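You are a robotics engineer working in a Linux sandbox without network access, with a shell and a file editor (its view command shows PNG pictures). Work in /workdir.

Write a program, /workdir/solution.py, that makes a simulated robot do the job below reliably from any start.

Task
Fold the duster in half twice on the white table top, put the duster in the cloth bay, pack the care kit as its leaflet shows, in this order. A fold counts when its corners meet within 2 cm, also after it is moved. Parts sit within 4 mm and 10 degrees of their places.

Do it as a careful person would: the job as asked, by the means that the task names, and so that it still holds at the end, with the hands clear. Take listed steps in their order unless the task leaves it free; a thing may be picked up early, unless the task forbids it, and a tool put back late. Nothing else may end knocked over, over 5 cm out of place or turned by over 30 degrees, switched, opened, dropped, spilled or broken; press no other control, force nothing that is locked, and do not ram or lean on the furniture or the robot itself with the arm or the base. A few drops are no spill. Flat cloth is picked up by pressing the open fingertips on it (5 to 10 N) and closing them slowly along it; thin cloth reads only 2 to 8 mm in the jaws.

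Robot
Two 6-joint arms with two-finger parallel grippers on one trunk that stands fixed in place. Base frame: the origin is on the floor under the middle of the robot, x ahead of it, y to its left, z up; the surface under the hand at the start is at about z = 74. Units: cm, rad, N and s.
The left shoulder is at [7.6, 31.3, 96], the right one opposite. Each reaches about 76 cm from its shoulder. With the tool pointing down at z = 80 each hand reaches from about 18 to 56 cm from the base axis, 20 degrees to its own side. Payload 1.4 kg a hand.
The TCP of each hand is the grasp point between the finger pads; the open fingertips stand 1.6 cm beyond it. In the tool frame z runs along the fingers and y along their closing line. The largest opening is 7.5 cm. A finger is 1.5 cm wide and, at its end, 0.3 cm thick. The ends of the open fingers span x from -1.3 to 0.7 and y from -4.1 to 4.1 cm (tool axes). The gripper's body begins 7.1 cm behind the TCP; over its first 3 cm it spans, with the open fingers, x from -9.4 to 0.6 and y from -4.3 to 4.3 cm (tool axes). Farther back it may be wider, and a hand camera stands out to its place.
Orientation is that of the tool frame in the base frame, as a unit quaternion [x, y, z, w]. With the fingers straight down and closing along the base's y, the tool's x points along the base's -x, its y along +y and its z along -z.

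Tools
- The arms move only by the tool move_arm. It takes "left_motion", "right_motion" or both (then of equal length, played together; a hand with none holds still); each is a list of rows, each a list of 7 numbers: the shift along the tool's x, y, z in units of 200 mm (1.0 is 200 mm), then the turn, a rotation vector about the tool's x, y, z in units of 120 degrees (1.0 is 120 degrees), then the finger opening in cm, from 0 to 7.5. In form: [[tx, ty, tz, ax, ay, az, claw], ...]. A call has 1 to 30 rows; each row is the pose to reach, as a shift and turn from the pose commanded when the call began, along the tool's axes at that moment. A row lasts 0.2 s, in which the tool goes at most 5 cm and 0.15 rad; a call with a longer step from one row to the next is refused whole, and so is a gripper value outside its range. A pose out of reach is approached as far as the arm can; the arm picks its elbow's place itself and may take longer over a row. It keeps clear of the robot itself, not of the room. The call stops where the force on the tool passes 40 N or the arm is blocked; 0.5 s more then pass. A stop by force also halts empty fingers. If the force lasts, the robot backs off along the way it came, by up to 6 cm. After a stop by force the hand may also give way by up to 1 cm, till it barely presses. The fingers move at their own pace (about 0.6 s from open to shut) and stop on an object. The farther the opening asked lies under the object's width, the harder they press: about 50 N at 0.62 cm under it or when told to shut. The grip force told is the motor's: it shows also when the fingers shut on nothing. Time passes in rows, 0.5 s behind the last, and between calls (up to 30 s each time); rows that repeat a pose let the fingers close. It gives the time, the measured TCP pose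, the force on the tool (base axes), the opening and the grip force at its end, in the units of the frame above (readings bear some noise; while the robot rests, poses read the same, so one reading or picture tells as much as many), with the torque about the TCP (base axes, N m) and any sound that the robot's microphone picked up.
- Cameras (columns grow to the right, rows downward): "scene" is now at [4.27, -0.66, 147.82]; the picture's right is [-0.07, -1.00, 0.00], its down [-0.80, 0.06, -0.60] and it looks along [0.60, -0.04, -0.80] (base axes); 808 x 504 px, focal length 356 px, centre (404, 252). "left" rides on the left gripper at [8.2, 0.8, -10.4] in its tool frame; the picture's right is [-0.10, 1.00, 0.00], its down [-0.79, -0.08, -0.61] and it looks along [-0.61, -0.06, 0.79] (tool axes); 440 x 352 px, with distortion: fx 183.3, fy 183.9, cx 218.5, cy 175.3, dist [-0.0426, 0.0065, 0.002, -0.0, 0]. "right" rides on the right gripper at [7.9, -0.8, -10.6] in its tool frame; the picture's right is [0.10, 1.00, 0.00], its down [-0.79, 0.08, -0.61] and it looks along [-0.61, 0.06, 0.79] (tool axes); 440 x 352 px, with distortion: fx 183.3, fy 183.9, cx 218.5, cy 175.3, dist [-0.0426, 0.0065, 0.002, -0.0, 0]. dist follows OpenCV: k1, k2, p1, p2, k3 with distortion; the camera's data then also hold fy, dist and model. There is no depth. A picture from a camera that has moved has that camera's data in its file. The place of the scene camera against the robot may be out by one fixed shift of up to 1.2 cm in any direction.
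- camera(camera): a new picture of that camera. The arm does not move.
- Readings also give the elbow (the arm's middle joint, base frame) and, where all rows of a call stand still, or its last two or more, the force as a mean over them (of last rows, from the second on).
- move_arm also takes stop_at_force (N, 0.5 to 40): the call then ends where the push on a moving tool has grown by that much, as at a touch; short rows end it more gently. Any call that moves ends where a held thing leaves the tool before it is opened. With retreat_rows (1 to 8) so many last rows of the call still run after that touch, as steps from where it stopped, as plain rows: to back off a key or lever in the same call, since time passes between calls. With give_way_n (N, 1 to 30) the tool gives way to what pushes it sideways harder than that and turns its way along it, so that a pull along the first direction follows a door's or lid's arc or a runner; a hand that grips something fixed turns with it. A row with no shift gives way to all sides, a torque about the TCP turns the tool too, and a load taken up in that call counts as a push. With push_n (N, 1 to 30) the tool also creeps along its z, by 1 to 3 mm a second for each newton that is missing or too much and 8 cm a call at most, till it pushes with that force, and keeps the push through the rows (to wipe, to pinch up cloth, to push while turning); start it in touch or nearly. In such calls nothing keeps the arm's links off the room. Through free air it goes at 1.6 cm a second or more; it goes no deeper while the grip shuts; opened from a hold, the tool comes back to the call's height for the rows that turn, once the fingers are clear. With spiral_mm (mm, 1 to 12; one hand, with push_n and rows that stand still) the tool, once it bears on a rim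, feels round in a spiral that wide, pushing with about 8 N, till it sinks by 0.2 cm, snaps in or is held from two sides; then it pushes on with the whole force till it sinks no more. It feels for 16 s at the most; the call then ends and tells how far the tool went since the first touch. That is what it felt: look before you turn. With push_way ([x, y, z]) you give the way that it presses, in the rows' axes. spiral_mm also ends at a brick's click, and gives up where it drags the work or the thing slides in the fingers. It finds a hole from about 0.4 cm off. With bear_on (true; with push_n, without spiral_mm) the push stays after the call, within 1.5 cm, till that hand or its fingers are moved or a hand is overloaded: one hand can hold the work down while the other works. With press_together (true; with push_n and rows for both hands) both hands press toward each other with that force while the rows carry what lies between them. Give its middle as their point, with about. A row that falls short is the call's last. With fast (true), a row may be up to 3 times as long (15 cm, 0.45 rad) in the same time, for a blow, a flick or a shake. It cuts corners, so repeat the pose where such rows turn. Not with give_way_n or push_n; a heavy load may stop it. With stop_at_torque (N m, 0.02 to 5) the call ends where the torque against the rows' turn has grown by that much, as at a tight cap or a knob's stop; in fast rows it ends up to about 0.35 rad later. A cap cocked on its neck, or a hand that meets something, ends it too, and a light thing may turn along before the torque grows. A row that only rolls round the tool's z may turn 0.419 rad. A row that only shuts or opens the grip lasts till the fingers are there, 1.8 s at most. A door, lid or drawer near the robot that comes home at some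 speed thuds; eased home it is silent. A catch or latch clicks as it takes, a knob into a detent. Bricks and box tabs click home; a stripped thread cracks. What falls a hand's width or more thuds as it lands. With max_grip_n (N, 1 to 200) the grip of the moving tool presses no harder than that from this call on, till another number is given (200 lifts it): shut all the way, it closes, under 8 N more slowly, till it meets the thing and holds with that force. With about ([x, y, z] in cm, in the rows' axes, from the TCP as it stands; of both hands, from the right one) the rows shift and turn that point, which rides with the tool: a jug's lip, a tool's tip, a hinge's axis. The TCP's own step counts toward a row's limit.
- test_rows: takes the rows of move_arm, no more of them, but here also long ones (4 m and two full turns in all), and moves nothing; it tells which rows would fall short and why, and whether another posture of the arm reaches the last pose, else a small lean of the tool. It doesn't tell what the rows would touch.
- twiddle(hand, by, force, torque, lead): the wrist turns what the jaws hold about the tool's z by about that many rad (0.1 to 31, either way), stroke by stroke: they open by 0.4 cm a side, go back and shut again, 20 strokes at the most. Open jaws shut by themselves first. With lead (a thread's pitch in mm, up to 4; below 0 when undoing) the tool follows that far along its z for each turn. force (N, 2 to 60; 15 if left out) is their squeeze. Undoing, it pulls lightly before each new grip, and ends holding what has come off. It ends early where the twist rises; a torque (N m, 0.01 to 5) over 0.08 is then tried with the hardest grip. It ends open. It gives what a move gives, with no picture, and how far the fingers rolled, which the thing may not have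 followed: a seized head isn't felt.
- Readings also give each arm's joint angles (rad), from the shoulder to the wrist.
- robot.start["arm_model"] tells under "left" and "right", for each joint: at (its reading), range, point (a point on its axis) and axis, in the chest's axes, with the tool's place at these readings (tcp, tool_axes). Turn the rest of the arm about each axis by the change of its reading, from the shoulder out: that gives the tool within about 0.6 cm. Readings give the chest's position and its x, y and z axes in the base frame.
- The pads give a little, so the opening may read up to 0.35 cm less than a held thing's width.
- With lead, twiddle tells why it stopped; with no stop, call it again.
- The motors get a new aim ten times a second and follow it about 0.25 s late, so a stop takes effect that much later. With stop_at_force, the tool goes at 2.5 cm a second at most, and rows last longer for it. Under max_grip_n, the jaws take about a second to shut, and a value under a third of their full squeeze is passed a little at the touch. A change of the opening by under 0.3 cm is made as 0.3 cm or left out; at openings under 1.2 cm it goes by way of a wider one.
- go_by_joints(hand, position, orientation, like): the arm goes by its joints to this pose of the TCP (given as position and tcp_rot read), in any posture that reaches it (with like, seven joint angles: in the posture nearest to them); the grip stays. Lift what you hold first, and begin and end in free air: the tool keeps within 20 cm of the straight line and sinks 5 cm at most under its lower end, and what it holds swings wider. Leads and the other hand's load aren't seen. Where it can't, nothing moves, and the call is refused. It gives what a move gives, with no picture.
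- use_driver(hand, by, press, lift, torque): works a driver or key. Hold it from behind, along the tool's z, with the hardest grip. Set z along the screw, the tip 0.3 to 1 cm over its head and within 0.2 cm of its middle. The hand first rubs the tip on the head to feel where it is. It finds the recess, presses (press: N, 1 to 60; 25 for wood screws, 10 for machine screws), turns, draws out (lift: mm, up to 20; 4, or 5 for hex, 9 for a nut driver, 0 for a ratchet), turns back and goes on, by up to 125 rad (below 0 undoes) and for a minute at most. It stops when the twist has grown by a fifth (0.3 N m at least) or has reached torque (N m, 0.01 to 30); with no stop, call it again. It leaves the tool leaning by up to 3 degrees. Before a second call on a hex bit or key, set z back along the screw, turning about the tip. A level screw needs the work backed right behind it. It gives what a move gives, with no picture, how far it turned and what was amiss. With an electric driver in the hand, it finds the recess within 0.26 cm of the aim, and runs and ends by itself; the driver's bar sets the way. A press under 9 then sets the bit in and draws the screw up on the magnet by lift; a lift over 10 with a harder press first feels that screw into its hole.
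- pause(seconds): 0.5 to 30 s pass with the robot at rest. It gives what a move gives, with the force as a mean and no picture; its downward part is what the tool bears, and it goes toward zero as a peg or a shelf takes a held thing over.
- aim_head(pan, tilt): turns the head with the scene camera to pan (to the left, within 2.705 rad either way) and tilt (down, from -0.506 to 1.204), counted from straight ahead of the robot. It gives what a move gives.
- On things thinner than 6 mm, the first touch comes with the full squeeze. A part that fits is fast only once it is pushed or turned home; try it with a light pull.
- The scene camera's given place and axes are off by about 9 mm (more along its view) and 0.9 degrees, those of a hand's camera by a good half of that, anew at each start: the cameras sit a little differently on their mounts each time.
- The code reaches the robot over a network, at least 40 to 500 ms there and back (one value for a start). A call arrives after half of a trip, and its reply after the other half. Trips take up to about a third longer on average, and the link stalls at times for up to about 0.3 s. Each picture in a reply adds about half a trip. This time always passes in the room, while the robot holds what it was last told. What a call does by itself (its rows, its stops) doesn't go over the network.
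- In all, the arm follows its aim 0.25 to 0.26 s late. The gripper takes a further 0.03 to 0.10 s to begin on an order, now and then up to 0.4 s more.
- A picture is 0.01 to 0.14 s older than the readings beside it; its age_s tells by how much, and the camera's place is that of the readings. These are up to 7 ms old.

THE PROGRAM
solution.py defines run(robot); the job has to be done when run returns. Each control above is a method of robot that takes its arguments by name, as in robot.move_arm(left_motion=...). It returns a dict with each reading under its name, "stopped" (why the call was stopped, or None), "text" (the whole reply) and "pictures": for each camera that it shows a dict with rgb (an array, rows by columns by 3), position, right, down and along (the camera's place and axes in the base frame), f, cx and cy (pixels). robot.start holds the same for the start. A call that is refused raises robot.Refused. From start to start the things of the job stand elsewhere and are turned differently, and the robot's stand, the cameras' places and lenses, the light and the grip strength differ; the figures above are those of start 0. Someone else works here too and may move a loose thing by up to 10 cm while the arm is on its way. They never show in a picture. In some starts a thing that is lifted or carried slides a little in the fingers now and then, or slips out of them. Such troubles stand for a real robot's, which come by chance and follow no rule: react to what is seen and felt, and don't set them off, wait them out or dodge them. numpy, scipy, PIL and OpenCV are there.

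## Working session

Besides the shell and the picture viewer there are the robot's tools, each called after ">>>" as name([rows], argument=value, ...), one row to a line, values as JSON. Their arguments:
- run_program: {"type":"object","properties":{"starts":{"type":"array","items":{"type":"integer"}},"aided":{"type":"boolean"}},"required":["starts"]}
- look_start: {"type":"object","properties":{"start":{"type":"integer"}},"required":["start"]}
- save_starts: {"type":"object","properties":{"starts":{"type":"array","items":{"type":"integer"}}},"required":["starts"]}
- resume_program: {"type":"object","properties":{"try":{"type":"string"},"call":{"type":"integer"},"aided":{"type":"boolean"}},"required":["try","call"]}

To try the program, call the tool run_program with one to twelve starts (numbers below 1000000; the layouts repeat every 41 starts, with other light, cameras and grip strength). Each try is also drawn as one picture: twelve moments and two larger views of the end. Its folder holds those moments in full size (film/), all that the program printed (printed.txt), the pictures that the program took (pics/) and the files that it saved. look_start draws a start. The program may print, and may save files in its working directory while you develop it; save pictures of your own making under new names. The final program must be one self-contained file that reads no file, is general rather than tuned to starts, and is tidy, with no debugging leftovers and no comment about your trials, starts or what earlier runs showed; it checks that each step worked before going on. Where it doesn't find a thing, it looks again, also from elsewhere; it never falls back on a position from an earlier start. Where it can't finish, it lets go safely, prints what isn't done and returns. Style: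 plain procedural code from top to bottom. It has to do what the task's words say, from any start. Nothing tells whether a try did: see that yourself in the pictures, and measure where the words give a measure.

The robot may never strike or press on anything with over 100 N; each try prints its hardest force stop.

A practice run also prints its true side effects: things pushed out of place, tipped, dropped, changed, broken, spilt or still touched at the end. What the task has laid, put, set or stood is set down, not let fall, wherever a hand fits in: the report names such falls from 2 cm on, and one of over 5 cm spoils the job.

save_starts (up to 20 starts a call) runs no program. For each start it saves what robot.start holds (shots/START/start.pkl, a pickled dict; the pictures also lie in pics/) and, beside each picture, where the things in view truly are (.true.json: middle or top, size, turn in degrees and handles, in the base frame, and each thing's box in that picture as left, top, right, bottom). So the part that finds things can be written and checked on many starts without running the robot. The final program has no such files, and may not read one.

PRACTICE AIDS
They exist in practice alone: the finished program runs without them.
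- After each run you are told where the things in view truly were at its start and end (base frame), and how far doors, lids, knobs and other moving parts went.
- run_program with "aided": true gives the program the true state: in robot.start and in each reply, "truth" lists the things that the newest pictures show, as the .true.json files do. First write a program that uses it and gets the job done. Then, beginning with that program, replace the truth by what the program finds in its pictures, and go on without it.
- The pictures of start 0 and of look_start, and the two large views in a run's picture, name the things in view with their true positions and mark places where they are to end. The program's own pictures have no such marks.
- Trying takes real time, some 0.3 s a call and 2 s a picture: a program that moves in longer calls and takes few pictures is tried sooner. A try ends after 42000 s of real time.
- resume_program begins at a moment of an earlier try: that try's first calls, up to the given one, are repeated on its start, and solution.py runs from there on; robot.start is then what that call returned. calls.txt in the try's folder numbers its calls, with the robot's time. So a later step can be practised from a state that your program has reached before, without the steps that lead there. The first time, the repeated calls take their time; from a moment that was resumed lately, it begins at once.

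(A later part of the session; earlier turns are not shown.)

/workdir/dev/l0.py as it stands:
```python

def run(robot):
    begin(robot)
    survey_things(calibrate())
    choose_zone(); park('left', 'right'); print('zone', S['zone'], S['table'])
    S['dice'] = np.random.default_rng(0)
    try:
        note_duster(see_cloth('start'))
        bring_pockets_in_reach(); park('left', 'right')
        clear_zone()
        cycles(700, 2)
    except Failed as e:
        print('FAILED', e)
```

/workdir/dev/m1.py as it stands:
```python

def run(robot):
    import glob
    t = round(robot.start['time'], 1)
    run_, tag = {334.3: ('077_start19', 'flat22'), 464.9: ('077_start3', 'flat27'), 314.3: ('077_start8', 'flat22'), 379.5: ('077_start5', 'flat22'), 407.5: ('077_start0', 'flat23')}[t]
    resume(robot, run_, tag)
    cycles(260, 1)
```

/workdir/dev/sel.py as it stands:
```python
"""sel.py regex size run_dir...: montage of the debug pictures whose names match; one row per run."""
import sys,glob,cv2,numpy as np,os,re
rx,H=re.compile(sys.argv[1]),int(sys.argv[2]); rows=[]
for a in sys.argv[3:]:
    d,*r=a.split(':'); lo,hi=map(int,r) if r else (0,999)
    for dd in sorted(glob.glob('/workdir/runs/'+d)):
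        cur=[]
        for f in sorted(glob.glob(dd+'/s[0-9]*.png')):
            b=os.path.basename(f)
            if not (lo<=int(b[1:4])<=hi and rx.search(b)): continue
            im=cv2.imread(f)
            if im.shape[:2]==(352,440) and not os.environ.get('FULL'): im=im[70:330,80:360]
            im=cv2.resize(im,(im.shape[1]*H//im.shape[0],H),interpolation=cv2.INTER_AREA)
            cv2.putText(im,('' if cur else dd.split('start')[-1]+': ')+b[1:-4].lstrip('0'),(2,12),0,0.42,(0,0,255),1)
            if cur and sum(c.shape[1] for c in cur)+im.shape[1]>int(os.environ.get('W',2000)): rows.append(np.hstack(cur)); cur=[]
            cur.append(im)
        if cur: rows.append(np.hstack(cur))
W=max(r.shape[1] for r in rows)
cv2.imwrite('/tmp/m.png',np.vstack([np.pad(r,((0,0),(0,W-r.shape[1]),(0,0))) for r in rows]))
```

View /tmp/m.png

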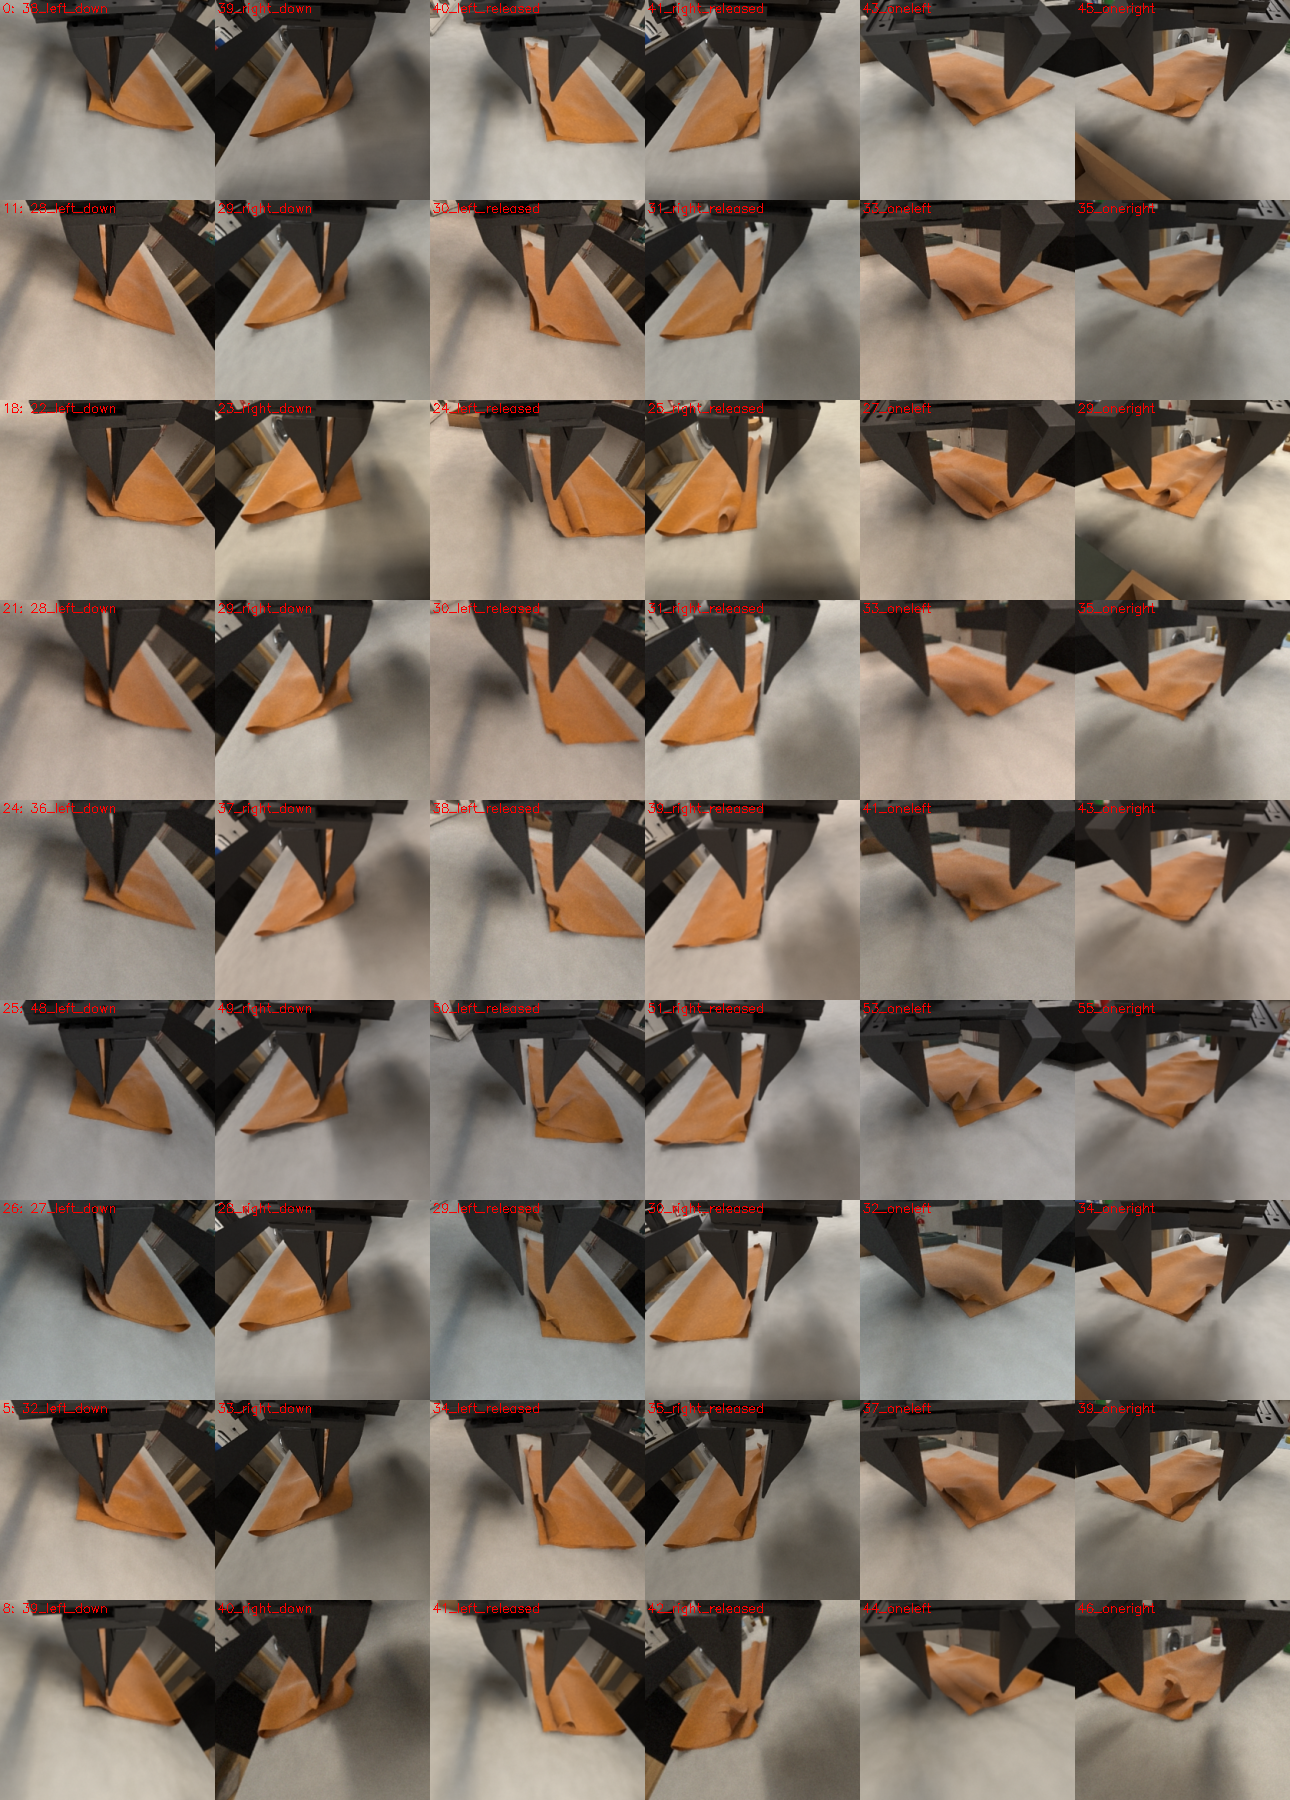

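```bash
cd /workdir; for s in 0 11 24 5; do echo "== $s"; awk '/THICK/{p=1} /INBAY/{p=0} p' runs/080_start$s/log.txt | grep -E "THICK|pinch|bear|RELEASED|PACKET|GOT|WALL|far |corner|LOST" | sed -E "s/\{'left.*\}//" | cut -c1-150; done | head -120; W=1990 python3 dev/sel.py '_got|_down|_released|two|packet|bay' 200 '080_start0:49:70' '080_start11:39:59' '080_start24:47:67' '080_start5:46:66'
```

```text
== 0
 728.8 THICK 0.55
 736.6 corner left 0.79 [27.51  6.51] [0.5 0. ] 0.00 (3, array([-0.2, -0.2])) 
 736.6 corner right 0.82 [26.66 -8.36] [0.  0.3] 0.00 (0, array([ 1.7, 14.1])) 
 743.0    bear left 0.90 6.0 [ 0.39 -0.25]
 743.0    bear right 1.00 5.3 [0.44 0.07]
 744.4    bear left 0.49 11.0 [ 0.39 -0.22]
 744.4    bear right 0.70 6.6 [0.37 0.08]
 745.8    bear left -0.68 10.1 [ 0.32 -0.28]
 745.8    bear right -0.81 8.6 [0.34 0.11]
 747.2    bear left -0.95 8.1 [ 0.33 -0.24]
 747.2    bear right 0.20 7.6 [0.28 0.16]
 748.6    bear left -0.69 7.8 [ 0.35 -0.17]
 748.6    bear right 1.00 6.9 [0.26 0.17]
 750.0    bear left -0.77 8.5 [ 0.35 -0.15]
 750.0    bear right 0.91 5.9 [0.24 0.19]
 755.0    pinch left [29.33  5.03] down [ 0.35 -0.15  0.11] got [ 1.44 -0.09  0.16] gap 0.2 (0, array([-2.4,  0.9]))
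 755.0    pinch right [28.14 -6.74] down [0.24 0.19 0.25] got [ 1.01 -0.11  0.22] gap 0.23 (0, array([-1. , 13.1]))
 764.2 corner left 0.79 [43.    7.07] [ 1.  -0.7] 0.00 (2, array([ 0. , -0.5])) 
 764.2 corner right 0.80 [43.   -7.82] [ 0.8 -0.7] 0.00 (1, array([-2.7, 12. ])) 
 764.2 far  (-2.9 -2.3 2.0) (-10.8 1.0 5.7) (-18.7 -11.7 1.9) max 22.1
 772.7 RELEASED (-3.8 -2.1 0.4) (-3.3 0.1 2.9) (-16.6 -7.7 2.0) max 18.3
 799.6 PACKET (-3.2 -2.9 0.3) (-3.4 -1.0 2.8) (-14.2 -11.5 2.0) max 18.3
 814.3 corner right 0.80 [30.76 -5.04] [ 0.  -0.1] 0.00 (3, array([1.4, 2.9])) 
 819.6    bear right 0.79 9.9 [-0.18 -0.78]
 821.0    bear right 0.78 10.9 [-0.16 -0.65]
 822.4    bear right 0.84 11.3 [-0.   -0.33]
 823.8    bear right 0.89 9.9 [ 0.14 -0.03]
 825.2    bear right 0.88 9.0 [0.24 0.17]
 826.6    bear right -0.59 9.9 [0.23 0.19]
 832.2    pinch right [32.41 -4.19] down [0.23 0.19 0.32] got [2.49 1.95 0.42] gap 0.2 (3, array([-2.1,  0.8]))
 832.2 GOT (-3.8 -2.6 0.2) (-2.0 -0.8 2.3) (-15.8 -9.3 3.7) max 18.5
 842.1 WALL (-2.9 -1.9 3.5) (-0.5 -0.8 3.4) (-1.4 0.2 3.8) max 4.8
== 11
 468.4 THICK 0.0
 477.1 corner left 0.78 [27.89  3.3 ] [ 0.8 -0.3] -0.12 (3, array([0.2, 0.3])) 
 477.1 corner right 0.80 [ 27.22 -11.72] [-0.3  1.1] -0.06 (2, array([ 1.2, 13.3])) 
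 483.4    bear left 0.65 6.3 [ 0.32 -0.39]
 483.4    bear right 0.50 4.6 [0.49 0.12]
 484.7    bear left 0.83 7.4 [ 0.36 -0.43]
 484.7    bear right 0.85 9.4 [0.4  0.18]
 486.1    bear left -1.00 8.0 [ 0.33 -0.39]
 486.1    bear right -0.42 7.5 [0.42 0.14]
 487.5    bear left -0.87 8.2 [ 0.3  -0.35]
 487.5    bear right 0.00 8.1 [0.35 0.21]
 488.8    bear left -1.00 8.7 [ 0.29 -0.34]
 488.8    bear right 0.98 4.2 [0.32 0.21]
 490.2    bear left -1.00 7.4 [ 0.28 -0.33]
 490.2    bear right 1.00 8.8 [0.36 0.17]
 495.1    pinch left [29.84  1.39] down [ 0.28 -0.33  0.27] got [ 1.94 -0.43  0.32] gap 0.21 (3, array([-2.3,  1.9]))
 495.1    pinch right [28.46 -9.37] down [0.36 0.17 0.26] got [ 1.61 -0.12  0.28] gap 0.36 (2, array([-1.4, 12.4]))
 504.1 corner left 0.78 [43.    4.52] [-0.2  1.1] 0.06 (0, array([ 0.1, -0.4])) 
 504.1 corner right 0.73 [ 43.   -10.52] [1.  1.8] 0.18 (1, array([-2.1, 13.3])) 
 504.1 far  (-1.0 -0.7 1.6) (-9.0 -1.4 7.4) (-9.1 -1.1 6.5) max 11.5
 512.6 RELEASED (-0.4 0.1 0.1) (1.4 -0.5 1.4) (-0.8 -0.8 0.7) max 2.3
 538.5 PACKET (-0.3 0.2 0.1) (1.2 -0.8 1.4) (-0.9 -0.6 0.7) max 2.3
 550.8 corner right 0.77 [ 34.86 -14.34] [0.6 0.1] 0.06 (3, array([ 7.1, 17.4])) 
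 556.1    bear right 0.88 8.8 [-0.31 -1.15]
 557.4    bear right 0.59 6.9 [-0.26 -0.89]
 558.8    bear right 0.83 9.7 [-0.22 -0.56]
 560.1    bear right 0.57 8.5 [ 0.   -0.04]
 561.5    bear right 0.77 9.7 [0.05 0.16]
 562.9    bear right 0.81 10.8 [0.07 0.18]
 568.4    pinch right [ 36.22 -12.5 ] down [0.07 0.18 0.39] got [1.16 2.82 0.36] gap 0.33 (3, array([ 5.9, 12.8]))
 568.4 GOT (-0.3 0.2 0.1) (1.3 -0.9 1.2) (-0.9 -0.4 0.5) max 2.3
 577.3 WALL (-0.1 -0.1 2.8) (1.6 -1.2 3.8) (-0.5 -0.4 3.5) max 2.3
== 24
 616.5 THICK 0.55
 624.2 corner left 0.67 [27.73  4.19] [ 0.9 -0.6] 0.00 (0, array([-0.4,  0.6])) 
 624.2 corner right 0.82 [ 26.55 -10.6 ] [-0.1  0.1] -0.06 (3, array([ 2.9, 13.8])) 
 629.0    bear left 1.00 6.6 [ 0.47 -0.19]
 629.0    bear right -0.03 5.7 [0.32 0.21]
 630.2    bear left 0.76 7.9 [ 0.41 -0.25]
 630.2    bear right 0.75 8.8 [0.33 0.2 ]
 631.4    bear left -1.00 7.5 [ 0.38 -0.27]
 631.4    bear right -0.05 8.0 [0.3  0.21]
 632.6    bear left -0.77 9.1 [ 0.37 -0.25]
 632.6    bear right 0.37 8.4 [0.3  0.18]
 633.8    bear left -0.88 8.1 [ 0.36 -0.25]
 633.8    bear right 0.54 7.2 [0.27 0.17]
 634.9    bear left -0.80 9.5 [ 0.36 -0.23]
 634.9    bear right -0.33 7.7 [0.28 0.16]
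 639.7    pinch left [29.91  2.08] down [ 0.36 -0.23 -0.09] got [ 1.91 -0.32  0.13] gap 0.18 (3, array([-2.1,  1.4]))
 639.7    pinch right [28.03 -9.31] down [ 0.28  0.16 -0.01] got [ 1.03 -0.35  0.  ] gap 0.24 (3, array([ 0.2, 13.1]))
 647.8 corner left 0.79 [43.    4.42] [1.1 0.5] 0.00 (1, array([-0.1, -0.6])) 
 647.8 corner right 0.68 [ 43.   -10.42] [1.8 1.8] 0.24 (1, array([-0.8, 13. ])) 
 647.8 far  (-0.8 0.4 0.9) (-10.3 -1.0 8.6) (-16.7 -11.5 1.6) max 20.3
 655.1 RELEASED (-0.4 0.5 0.1) (-0.3 -1.0 1.1) (-2.6 -0.6 1.7) max 3.1
 678.8 PACKET (-0.5 0.4 0.1) (-0.0 -1.0 1.1) (-2.5 -1.1 1.7) max 3.1
 692.4 corner right 0.82 [32.   -6.37] [-0.2  0.4] 0.00 (0, array([14.4, 11.2])) 
 696.9    bear right 0.83 10.6 [-0.1 -0.8]
 698.1    bear right 0.77 10.5 [-0.1  -0.65]
 699.3    bear right 0.88 10.4 [-0.04 -0.34]
 700.5    bear right 0.83 10.9 [-0.01 -0.22]
 701.7    bear right 0.80 7.1 [0.11 0.1 ]
 702.9    bear right 0.82 11.0 [0.14 0.2 ]
 708.0    pinch right [33.34 -4.85] down [ 0.14  0.2  -0.03] got [2.07 2.05 0.08] gap 0.24 (0, array([11.4,  8.7]))
 708.0 GOT (-0.5 0.5 0.3) (-0.4 -1.4 1.2) (-3.2 -1.1 1.4) max 3.6
 717.6 WALL (0.3 0.4 1.1) (0.5 -1.8 2.3) (-2.1 -0.7 4.6) max 5.0
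== 5
 549.2 THICK 0.55
 558.2 corner left 0.79 [26.76  1.77] [0.6 0.9] -0.06 (1, array([-0.2, -0.9])) 
 558.2 corner right 0.55 [ 27.21 -12.59] [0. 0.] 0.00 (0, array([ 0.7, 13.8])) 
 558.2 LOST 5.24 5.18 ['second_fold', 'take_up']
 576.7 THICK 0.55
 585.9 corner left 0.79 [26.76  1.78] [0.7 0.9] -0.06 (1, array([-0.3, -0.9])) 
 585.9 corner right 0.75 [ 27.2  -12.58] [-0.4  1.2] -0.12 (0, array([ 1.1, 12.6])) 
 592.0    bear left 0.66 6.4 [0.35 0.05]
 592.0    bear right -1.00 4.8 [0.41 0.08]
 593.3    bear left 0.28 8.4 [ 0.37 -0.13]
 593.3    bear right 0.83 8.3 [0.35 0.13]
 594.7    bear left -0.48 8.8 [ 0.34 -0.13]
 594.7    bear right 1.00 7.5 [0.32 0.14]
 596.0    bear left -0.67 8.6 [ 0.31 -0.14]
 596.0    bear right 0.81 9.2 [0.32 0.12]
 597.3    bear left -0.86 9.0 [ 0.3  -0.14]
 597.3    bear right 0.90 8.0 [0.32 0.11]
 598.7    bear left -0.84 7.8 [ 0.29 -0.13]
 598.7    bear right 0.44 7.1 [0.31 0.11]
 603.5    pinch left [28.82  1.25] down [ 0.29 -0.13 -0.22] got [ 1.64 -0.19 -0.16] gap 0.21 (0, array([-2.5,  0. ]))
```

View /tmp/m.png

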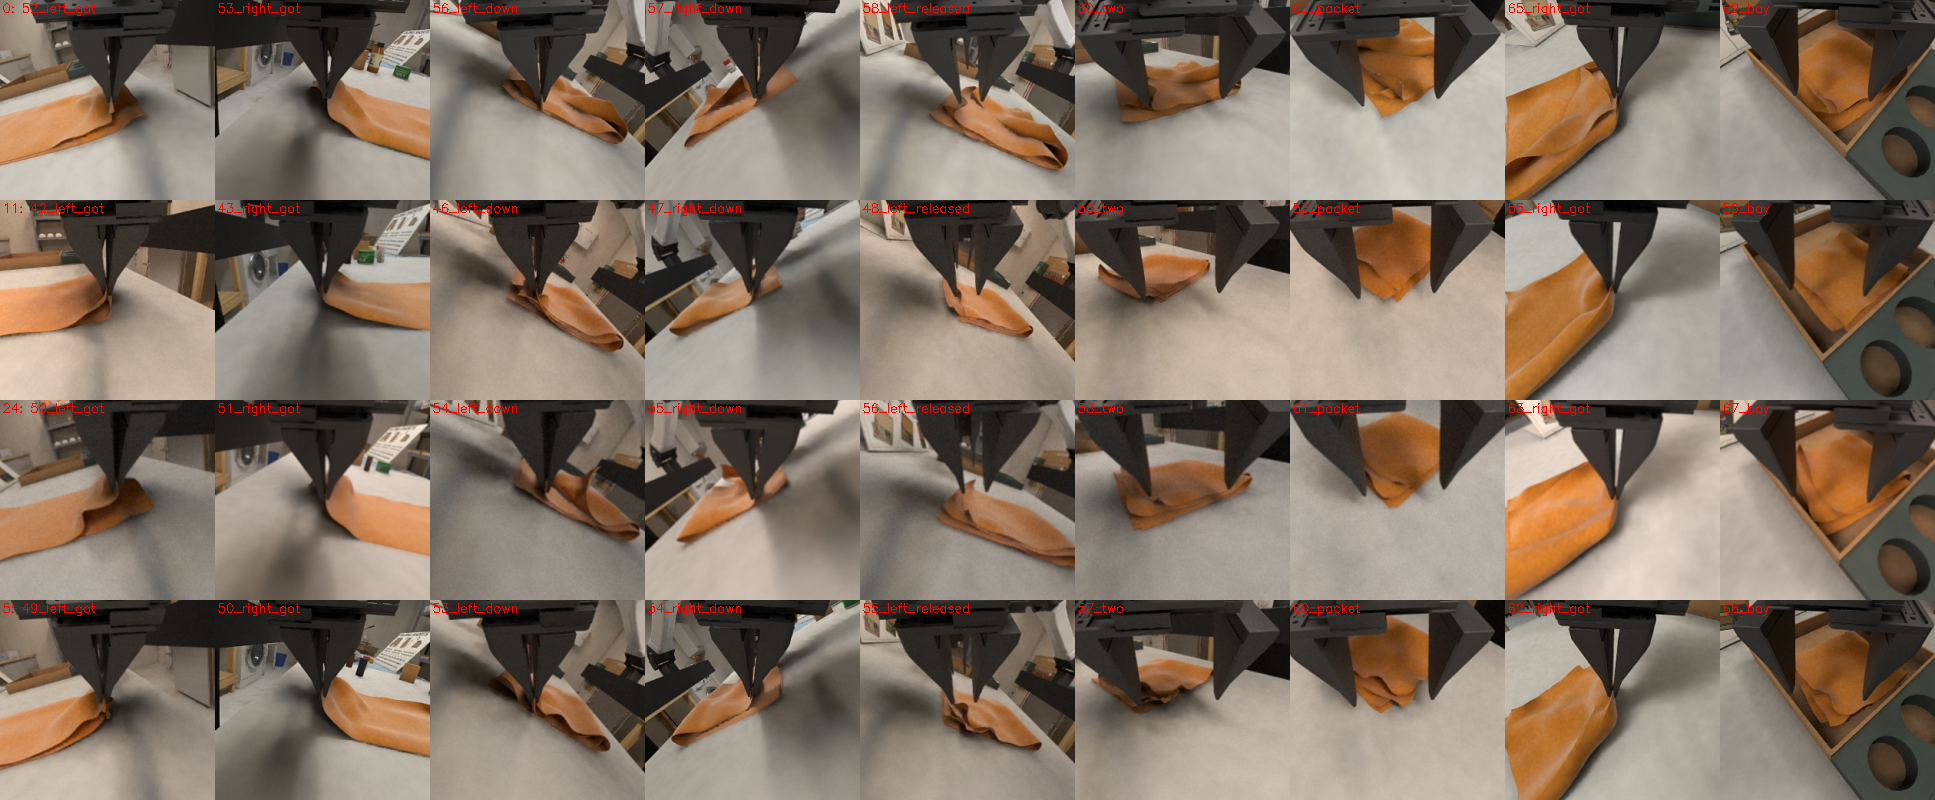

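```bash
cd /workdir; grep -v "   bear" runs/080_start10/log.txt | cut -c1-170 | sed -n '1,12p'; echo ...; grep -n -m3 -B3 -A3 "top .* None" runs/080_start10/log.txt | cut -c1-170 | head -20; for s in 3 21 26 8; do echo "== $s"; grep -B6 -m2 "LOST" runs/080_start$s/log.txt | grep -v "   bear" | sed -E 's/\(\[\[.*\]\], ([0-9.]+), ([0-9.]+)\)/\1/' | cut -c1-260; done; W=1990 python3 dev/sel.py 'Ttrail|Ttail|Tloop' 132 '080_start3:17:33' '080_start21:46:57' '080_start18:33:43' '080_start0:10:22' '080_start10'
```

```text
  59.5 labels [[0. 0. 0. 0.]
 [0. 0. 0. 0.]
 [0. 0. 0. 0.]
 [0. 0. 0. 0.]]
  59.5 caddy 0.8667486893797779 [ 33.26 -39.68  74.  ] table [46.47 -6.97] {'black': 9.15, 'brown': 5.45, 'yellow': -5.45, 'white': -9.15}
  59.5 search pot 9 0.76 [46.2 39.7 76.9] [46.0, 39.6, 76.9]
  59.5 search tin 9 0.75 [49.   9.9 76.3] [48.8, 10.0, 76.3]
  59.5 search bottle 9 0.66 [27.1  5.4 79.6] [27.1, 5.6, 79.6]
  59.5 search cork 9 0.81 [46.7 29.1 77.8] [46.6, 29.1, 77.7]
  59.5 search black 9 0.74 [27.7 44.3 77. ] [27.5, 44.1, 77.0]
  59.5 search brown 9 0.74 [41.8 12.5 77. ] [41.7, 12.6, 77.0]
  59.5 search yellow 9 0.72 [32.1 14.4 77. ] [32.0, 14.4, 77.0]
...
67- 407.0 in hand 0.71 [ 0.09 -0.    2.51] [0. 0. 0.] [0. 0. 0.]
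68- 409.7 stood left p [55.5  43.55 78.82] aim [55.63 43.43 78.48] F [0.4, 0.8, 1.1] T [0.08, 0.01, -0.01] gap 5.72 59.7 None
69- 417.1 zone left with []
70: 417.1 top 14 loop None area 166 None
71: 417.1 top 15 trail None area 166 None
72- 417.1 TRAIL
73- 432.7    bear left 0.98 5.5 [-0.05  0.05]
74- 434.5    bear left 0.67 7.5 [-0.08  0.04]
75- 436.3    bear left -0.98 7.4 [-0.1  -0.01]
76- 438.0    bear left -0.44 6.2 [-0.04  0.1 ]
77- 448.5    pinch left [38.67  1.69] down [-0.04  0.1  -0.19] got [ 0.33 -0.05  0.08] gap 0.2 None
78: 457.0 top 16 tail None area 279 None
79- 470.7    bear right -0.10 6.4 [-0.08 -0.07]
80- 482.4    pinch right [ 37.41 -11.41] down [-0.08 -0.07  0.17] got [0.48 0.12 0.14] gap 0.24 None
81- 490.3 taut at 30.8 0.2 0.24 None
== 3
 233.5 top 14 turn 0.41 area 354 [23.4, 24.5, 3.3, 16.1, 12.9, 24.7]
 233.5 TURN left 1
 239.7    PLAY None ['left hand out of reach, approached as far as the arm can: row 23 (row 23: the arm would meet the other arm; short by 0.5 cm and 0.0 rad)']
 240.8    PLAY None ['left hand out of reach, approached as far as the arm can: row 2 (row 2: the arm would meet the other arm; short by 1.3 cm and 0.0 rad)']
 241.6    PLAY None ['left hand out of reach, approached as far as the arm can: row 1 (row 1: the arm would meet the other arm; short by 2.8 cm and 0.052 rad)']
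 258.3    PLAY None ['left hand out of reach, approached as far as the arm can: row 23 (row 23: the arm would meet the other arm; short by 1.9 cm and 0.017 rad)']
 258.3 LOST 5.18 5.22 ['spread_more', 'by_corner', 'turn_out', 'take_up', 'approach']
--
 269.9 top 16 turn 0.41 area 354 [23.4, 24.5, 3.3, 16.1, 12.9, 24.7]
 269.9 TURN left 1
 276.3    PLAY None ['right hand out of reach, approached as far as the arm can: row 24 (row 24: the arm would meet the other arm; short by 2.4 cm and 0.0 rad)']
 277.2    PLAY None ['left hand out of reach, approached as far as the arm can: row 1 (row 1: the arm would meet the other arm; short by 0.4 cm and 0.0 rad)']
 278.1    PLAY None ['left hand out of reach, approached as far as the arm can: row 1 (row 1: the arm would meet the other arm; short by 3.3 cm and 0.035 rad)']
 294.9    PLAY None ['left hand out of reach, approached as far as the arm can: row 23 (row 23: the arm would meet the other arm; short by 2.1 cm and 0.017 rad)']
 294.9 LOST 5.18 5.22 ['spread_more', 'by_corner', 'turn_out', 'take_up', 'approach']
== 21
 600.9 is_strip 14.6627836227417 31.228004455566406 0.9296043173313173
 600.9 is_strip 14.6627836227417 31.228004455566406 0.9296043173313173
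 600.9 REJECTED 1 [1.8, 29.0, 1.7, 27.9, 28.0, 28.9]
 600.9 top 40 turn 0.51 area 426 [1.8, 29.0, 1.7, 27.9, 28.0, 28.9]
 600.9 TURN left -1
 614.1 corner left 0.78 [27.23  3.85] [ 0.3 -0.4] 0.00 (2, array([0.8, 0.1])) BLUNT
 614.1 LOST 5.15 5.18 ['spread_more', 'by_corner', 'turn_out', 'take_up']
--
 639.0 top 43 turn 0.51 area 426 [1.8, 29.0, 1.7, 27.9, 28.0, 28.9]
 639.0 TURN left 1
 651.0    PLAY None ['right hand out of reach, approached as far as the arm can: row 5 (row 5: the arm would meet the other arm; short by 0.5 cm and 0.0 rad)']
 652.6    PLAY None ['left hand out of reach, approached as far as the arm can: row 1 (row 1: the arm would meet the other arm; short by 2.8 cm and 0.0 rad)']
 653.8    PLAY None ['left hand out of reach, approached as far as the arm can: row 1 (row 1: the arm would meet the other arm; short by 3.2 cm and 0.0 rad)']
 671.7    PLAY None ['left hand out of reach, approached as far as the arm can: row 17 (row 17: the arm would meet the other arm; short by 0.8 cm and 0.0 rad)']
 671.7 LOST 5.15 5.18 ['spread_more', 'by_corner', 'turn_out', 'take_up', 'approach']
== 26
 415.7 is_strip 14.72760009765625 30.85284996032715 0.925117734364336
 415.7 REJECTED 1 [1.4, 29.7, 1.6, 28.0, 29.4, 28.4]
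 415.7 top 39 turn 0.5 area 420 [1.4, 29.7, 1.6, 28.0, 29.4, 28.4]
 415.7 TURN left -1
 423.0 corner left 0.81 [28.82 10.35] [-0.4  0.3] -0.06 (2, array([ 0.2, -0.1])) 
 425.1    PLAY None ['left hand out of reach, approached as far as the arm can: row 2 (row 2: the arm would meet the other arm; short by 0.9 cm and 0.087 rad)', 'right hand out of reach, approached as far as the arm can: row 2 (row 2: the arm would meet the ot
 425.1 LOST 5.2 5.17 ['spread_more', 'by_corner', 'turn_out', 'take_up', 'pinch']
 437.1 top 41 loop 0.5 area 420 [1.4, 29.7, 1.6, 28.0, 29.4, 28.4]
 437.1 top 42 turn 0.5 area 420 [1.4, 29.7, 1.6, 28.0, 29.4, 28.4]
 437.1 TURN left 1
 443.9 corner left 0.80 [27.7 -2.2] [-0.6 -0.7] 0.00 (3, array([ 2.8, 13.2])) 
 447.3    PLAY None ['left hand out of reach, approached as far as the arm can: row 4 (row 4: the arm would meet the other arm; short by 0.6 cm and 0.157 rad)']
 447.3 LOST 5.2 5.17 ['spread_more', 'by_corner', 'turn_out', 'take_up', 'pinch']
== 8
 810.1 top 58 loop 0.8 area 658 [28.2, 21.8, 26.9, 18.3, 35.6, 32.4]
 810.1 top 59 turn 0.8 area 658 [28.2, 21.8, 26.9, 18.3, 35.6, 32.4]
 810.1 TURN left 1
 815.2    PLAY None ['right hand out of reach, approached as far as the arm can: row 20 (row 20: the arm would meet the other arm; short by 0.8 cm and 0.0 rad)']
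 815.9    PLAY None ['left hand out of reach, approached as far as the arm can: row 1 (row 1: the arm would meet the other arm; short by 3.1 cm and 0.0 rad)', 'right hand out of reach, approached as far as the arm can: row 1 (row 1: the arm would meet the othe
 833.7    PLAY None ['left hand out of reach, approached as far as the arm can: row 19 (row 19: the arm would meet the other arm; short by 2.9 cm and 0.017 rad)']
 833.7 LOST 5.17 5.24 ['spread_more', 'by_corner', 'turn_out', 'take_up', 'approach']
--
 844.2 top 61 turn 0.8 area 658 [28.2, 21.8, 26.9, 18.3, 35.6, 32.4]
 844.2 TURN left 1
 849.2    PLAY None ['right hand out of reach, approached as far as the arm can: row 20 (row 20: the arm would meet the other arm; short by 0.9 cm and 0.017 rad)']
 850.0    PLAY None ['left hand out of reach, approached as far as the arm can: row 1 (row 1: the arm would meet the other arm; short by 2.0 cm and 0.0 rad)']
 851.0    PLAY None ['left hand out of reach, approached as far as the arm can: row 2 (row 2: the arm would meet the other arm; short by 1.4 cm and 0.017 rad)']
 866.3    PLAY None ['left hand out of reach, approached as far as the arm can: row 19 (row 19: the arm would meet the other arm; short by 3.5 cm and 0.017 rad)']
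 866.3 LOST 5.17 5.24 ['spread_more', 'by_corner', 'turn_out', 'take_up', 'approach']
```

View /tmp/m.png

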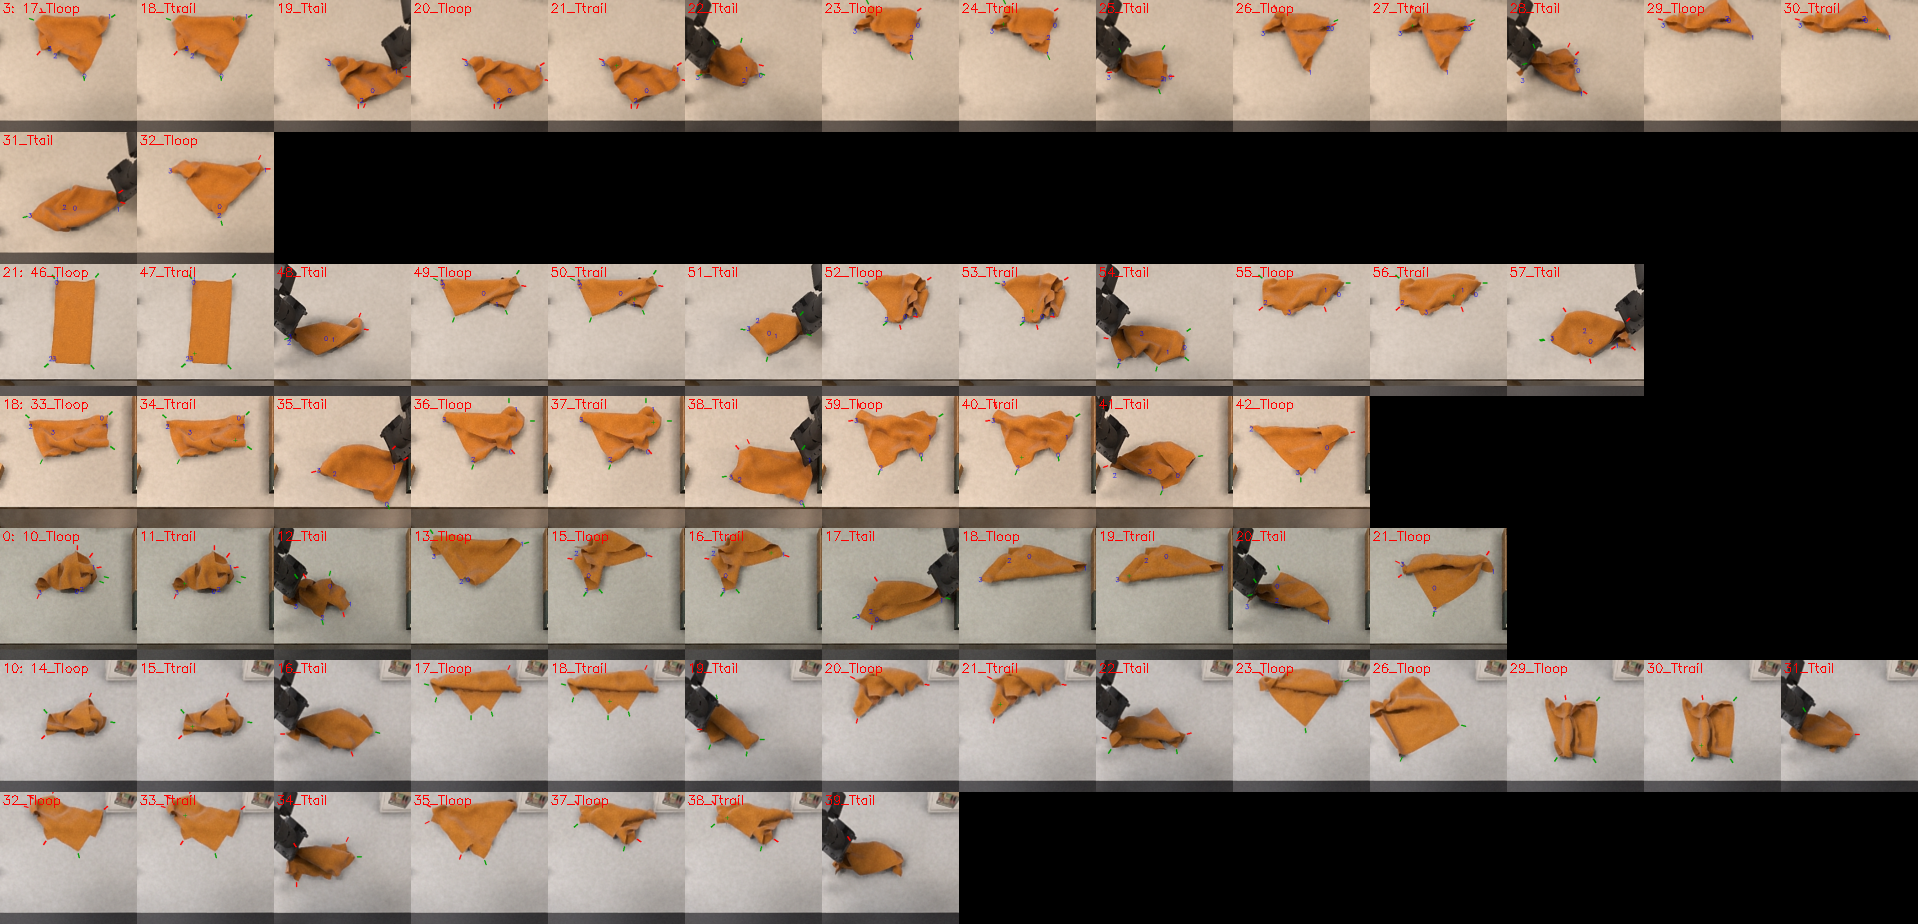

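```bash
cd /workdir/dev; ls; wc -l a_core.py b_cal.py c_see.py d_parts.py e_cloth.py dbg2.py dbg3.py m0.py m1.py l0.py; cat mk.sh
```

```text
a_core.py
a_core_v7.py
b_cal.py
c_see.py
cl0.py
cl1.py
cl2.py
core0.py
core1.py
crop.py
d_parts.py
dbg0.py
dbg1.py
dbg2.py
dbg3.py
dz.py
e1.py
e10.py
e11.py
e2.py
e3.py
e4.py
e5.py
e6.py
e7.py
e8.py
e9.py
e_cloth.py
e_cloth_old.py
e_cloth_v2.py
e_cloth_v3.py
e_cloth_v4.py
e_cloth_v5.py
e_cloth_v6.py
e_cloth_v7.py
f1.py
f2.py
g0.py
g1.py
g2.py
g3.py
g4.py
g5.py
h0.py
h1.py
h2.py
h3.py
h4.py
i0.py
j0.py
j1.py
j2.py
j3.py
j4.py
j5.py
j6.py
j7.py
j8.py
j9.py
k1.py
k10.py
k11.py
k12.py
k2.py
k3.py
k4.py
k5.py
k6.py
k7.py
k8.py
k9.py
l0.py
l1.py
last.sh
lg.sh
m0.py
m1.py
m16.py
mk.sh
mm.py
multi.py
p1.py
p10.py
p11.py
p2.py
p3.py
p4.py
p5.py
p6.py
p7.py
p8.py
p9.py
q0.py
q1.py
q2.py
s2.py
s3.py
sel.py
show.py
st.py
sum.sh
t2.py
t3.py
t4.py
t5.py
t6.py
t7.py
t8.py
t9.py
t_ik.py
tops.py
vis0.py
zoom.py
   395 a_core.py
   155 b_cal.py
   304 c_see.py
   668 d_parts.py
   784 e_cloth.py
    44 dbg2.py
    88 dbg3.py
    44 m0.py
     7 m1.py
    13 l0.py
  2502 total
#!/bin/bash
cd /workdir/dev; cat a_core.py b_cal.py c_see.py d_parts.py e_cloth.py dbg2.py dbg3.py "$@" > ../solution.py; python3 -m pyflakes ../solution.py 2>/dev/null | grep -v redefinition | head; python3 -c "import ast;ast.parse(open('../solution.py').read())"
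```

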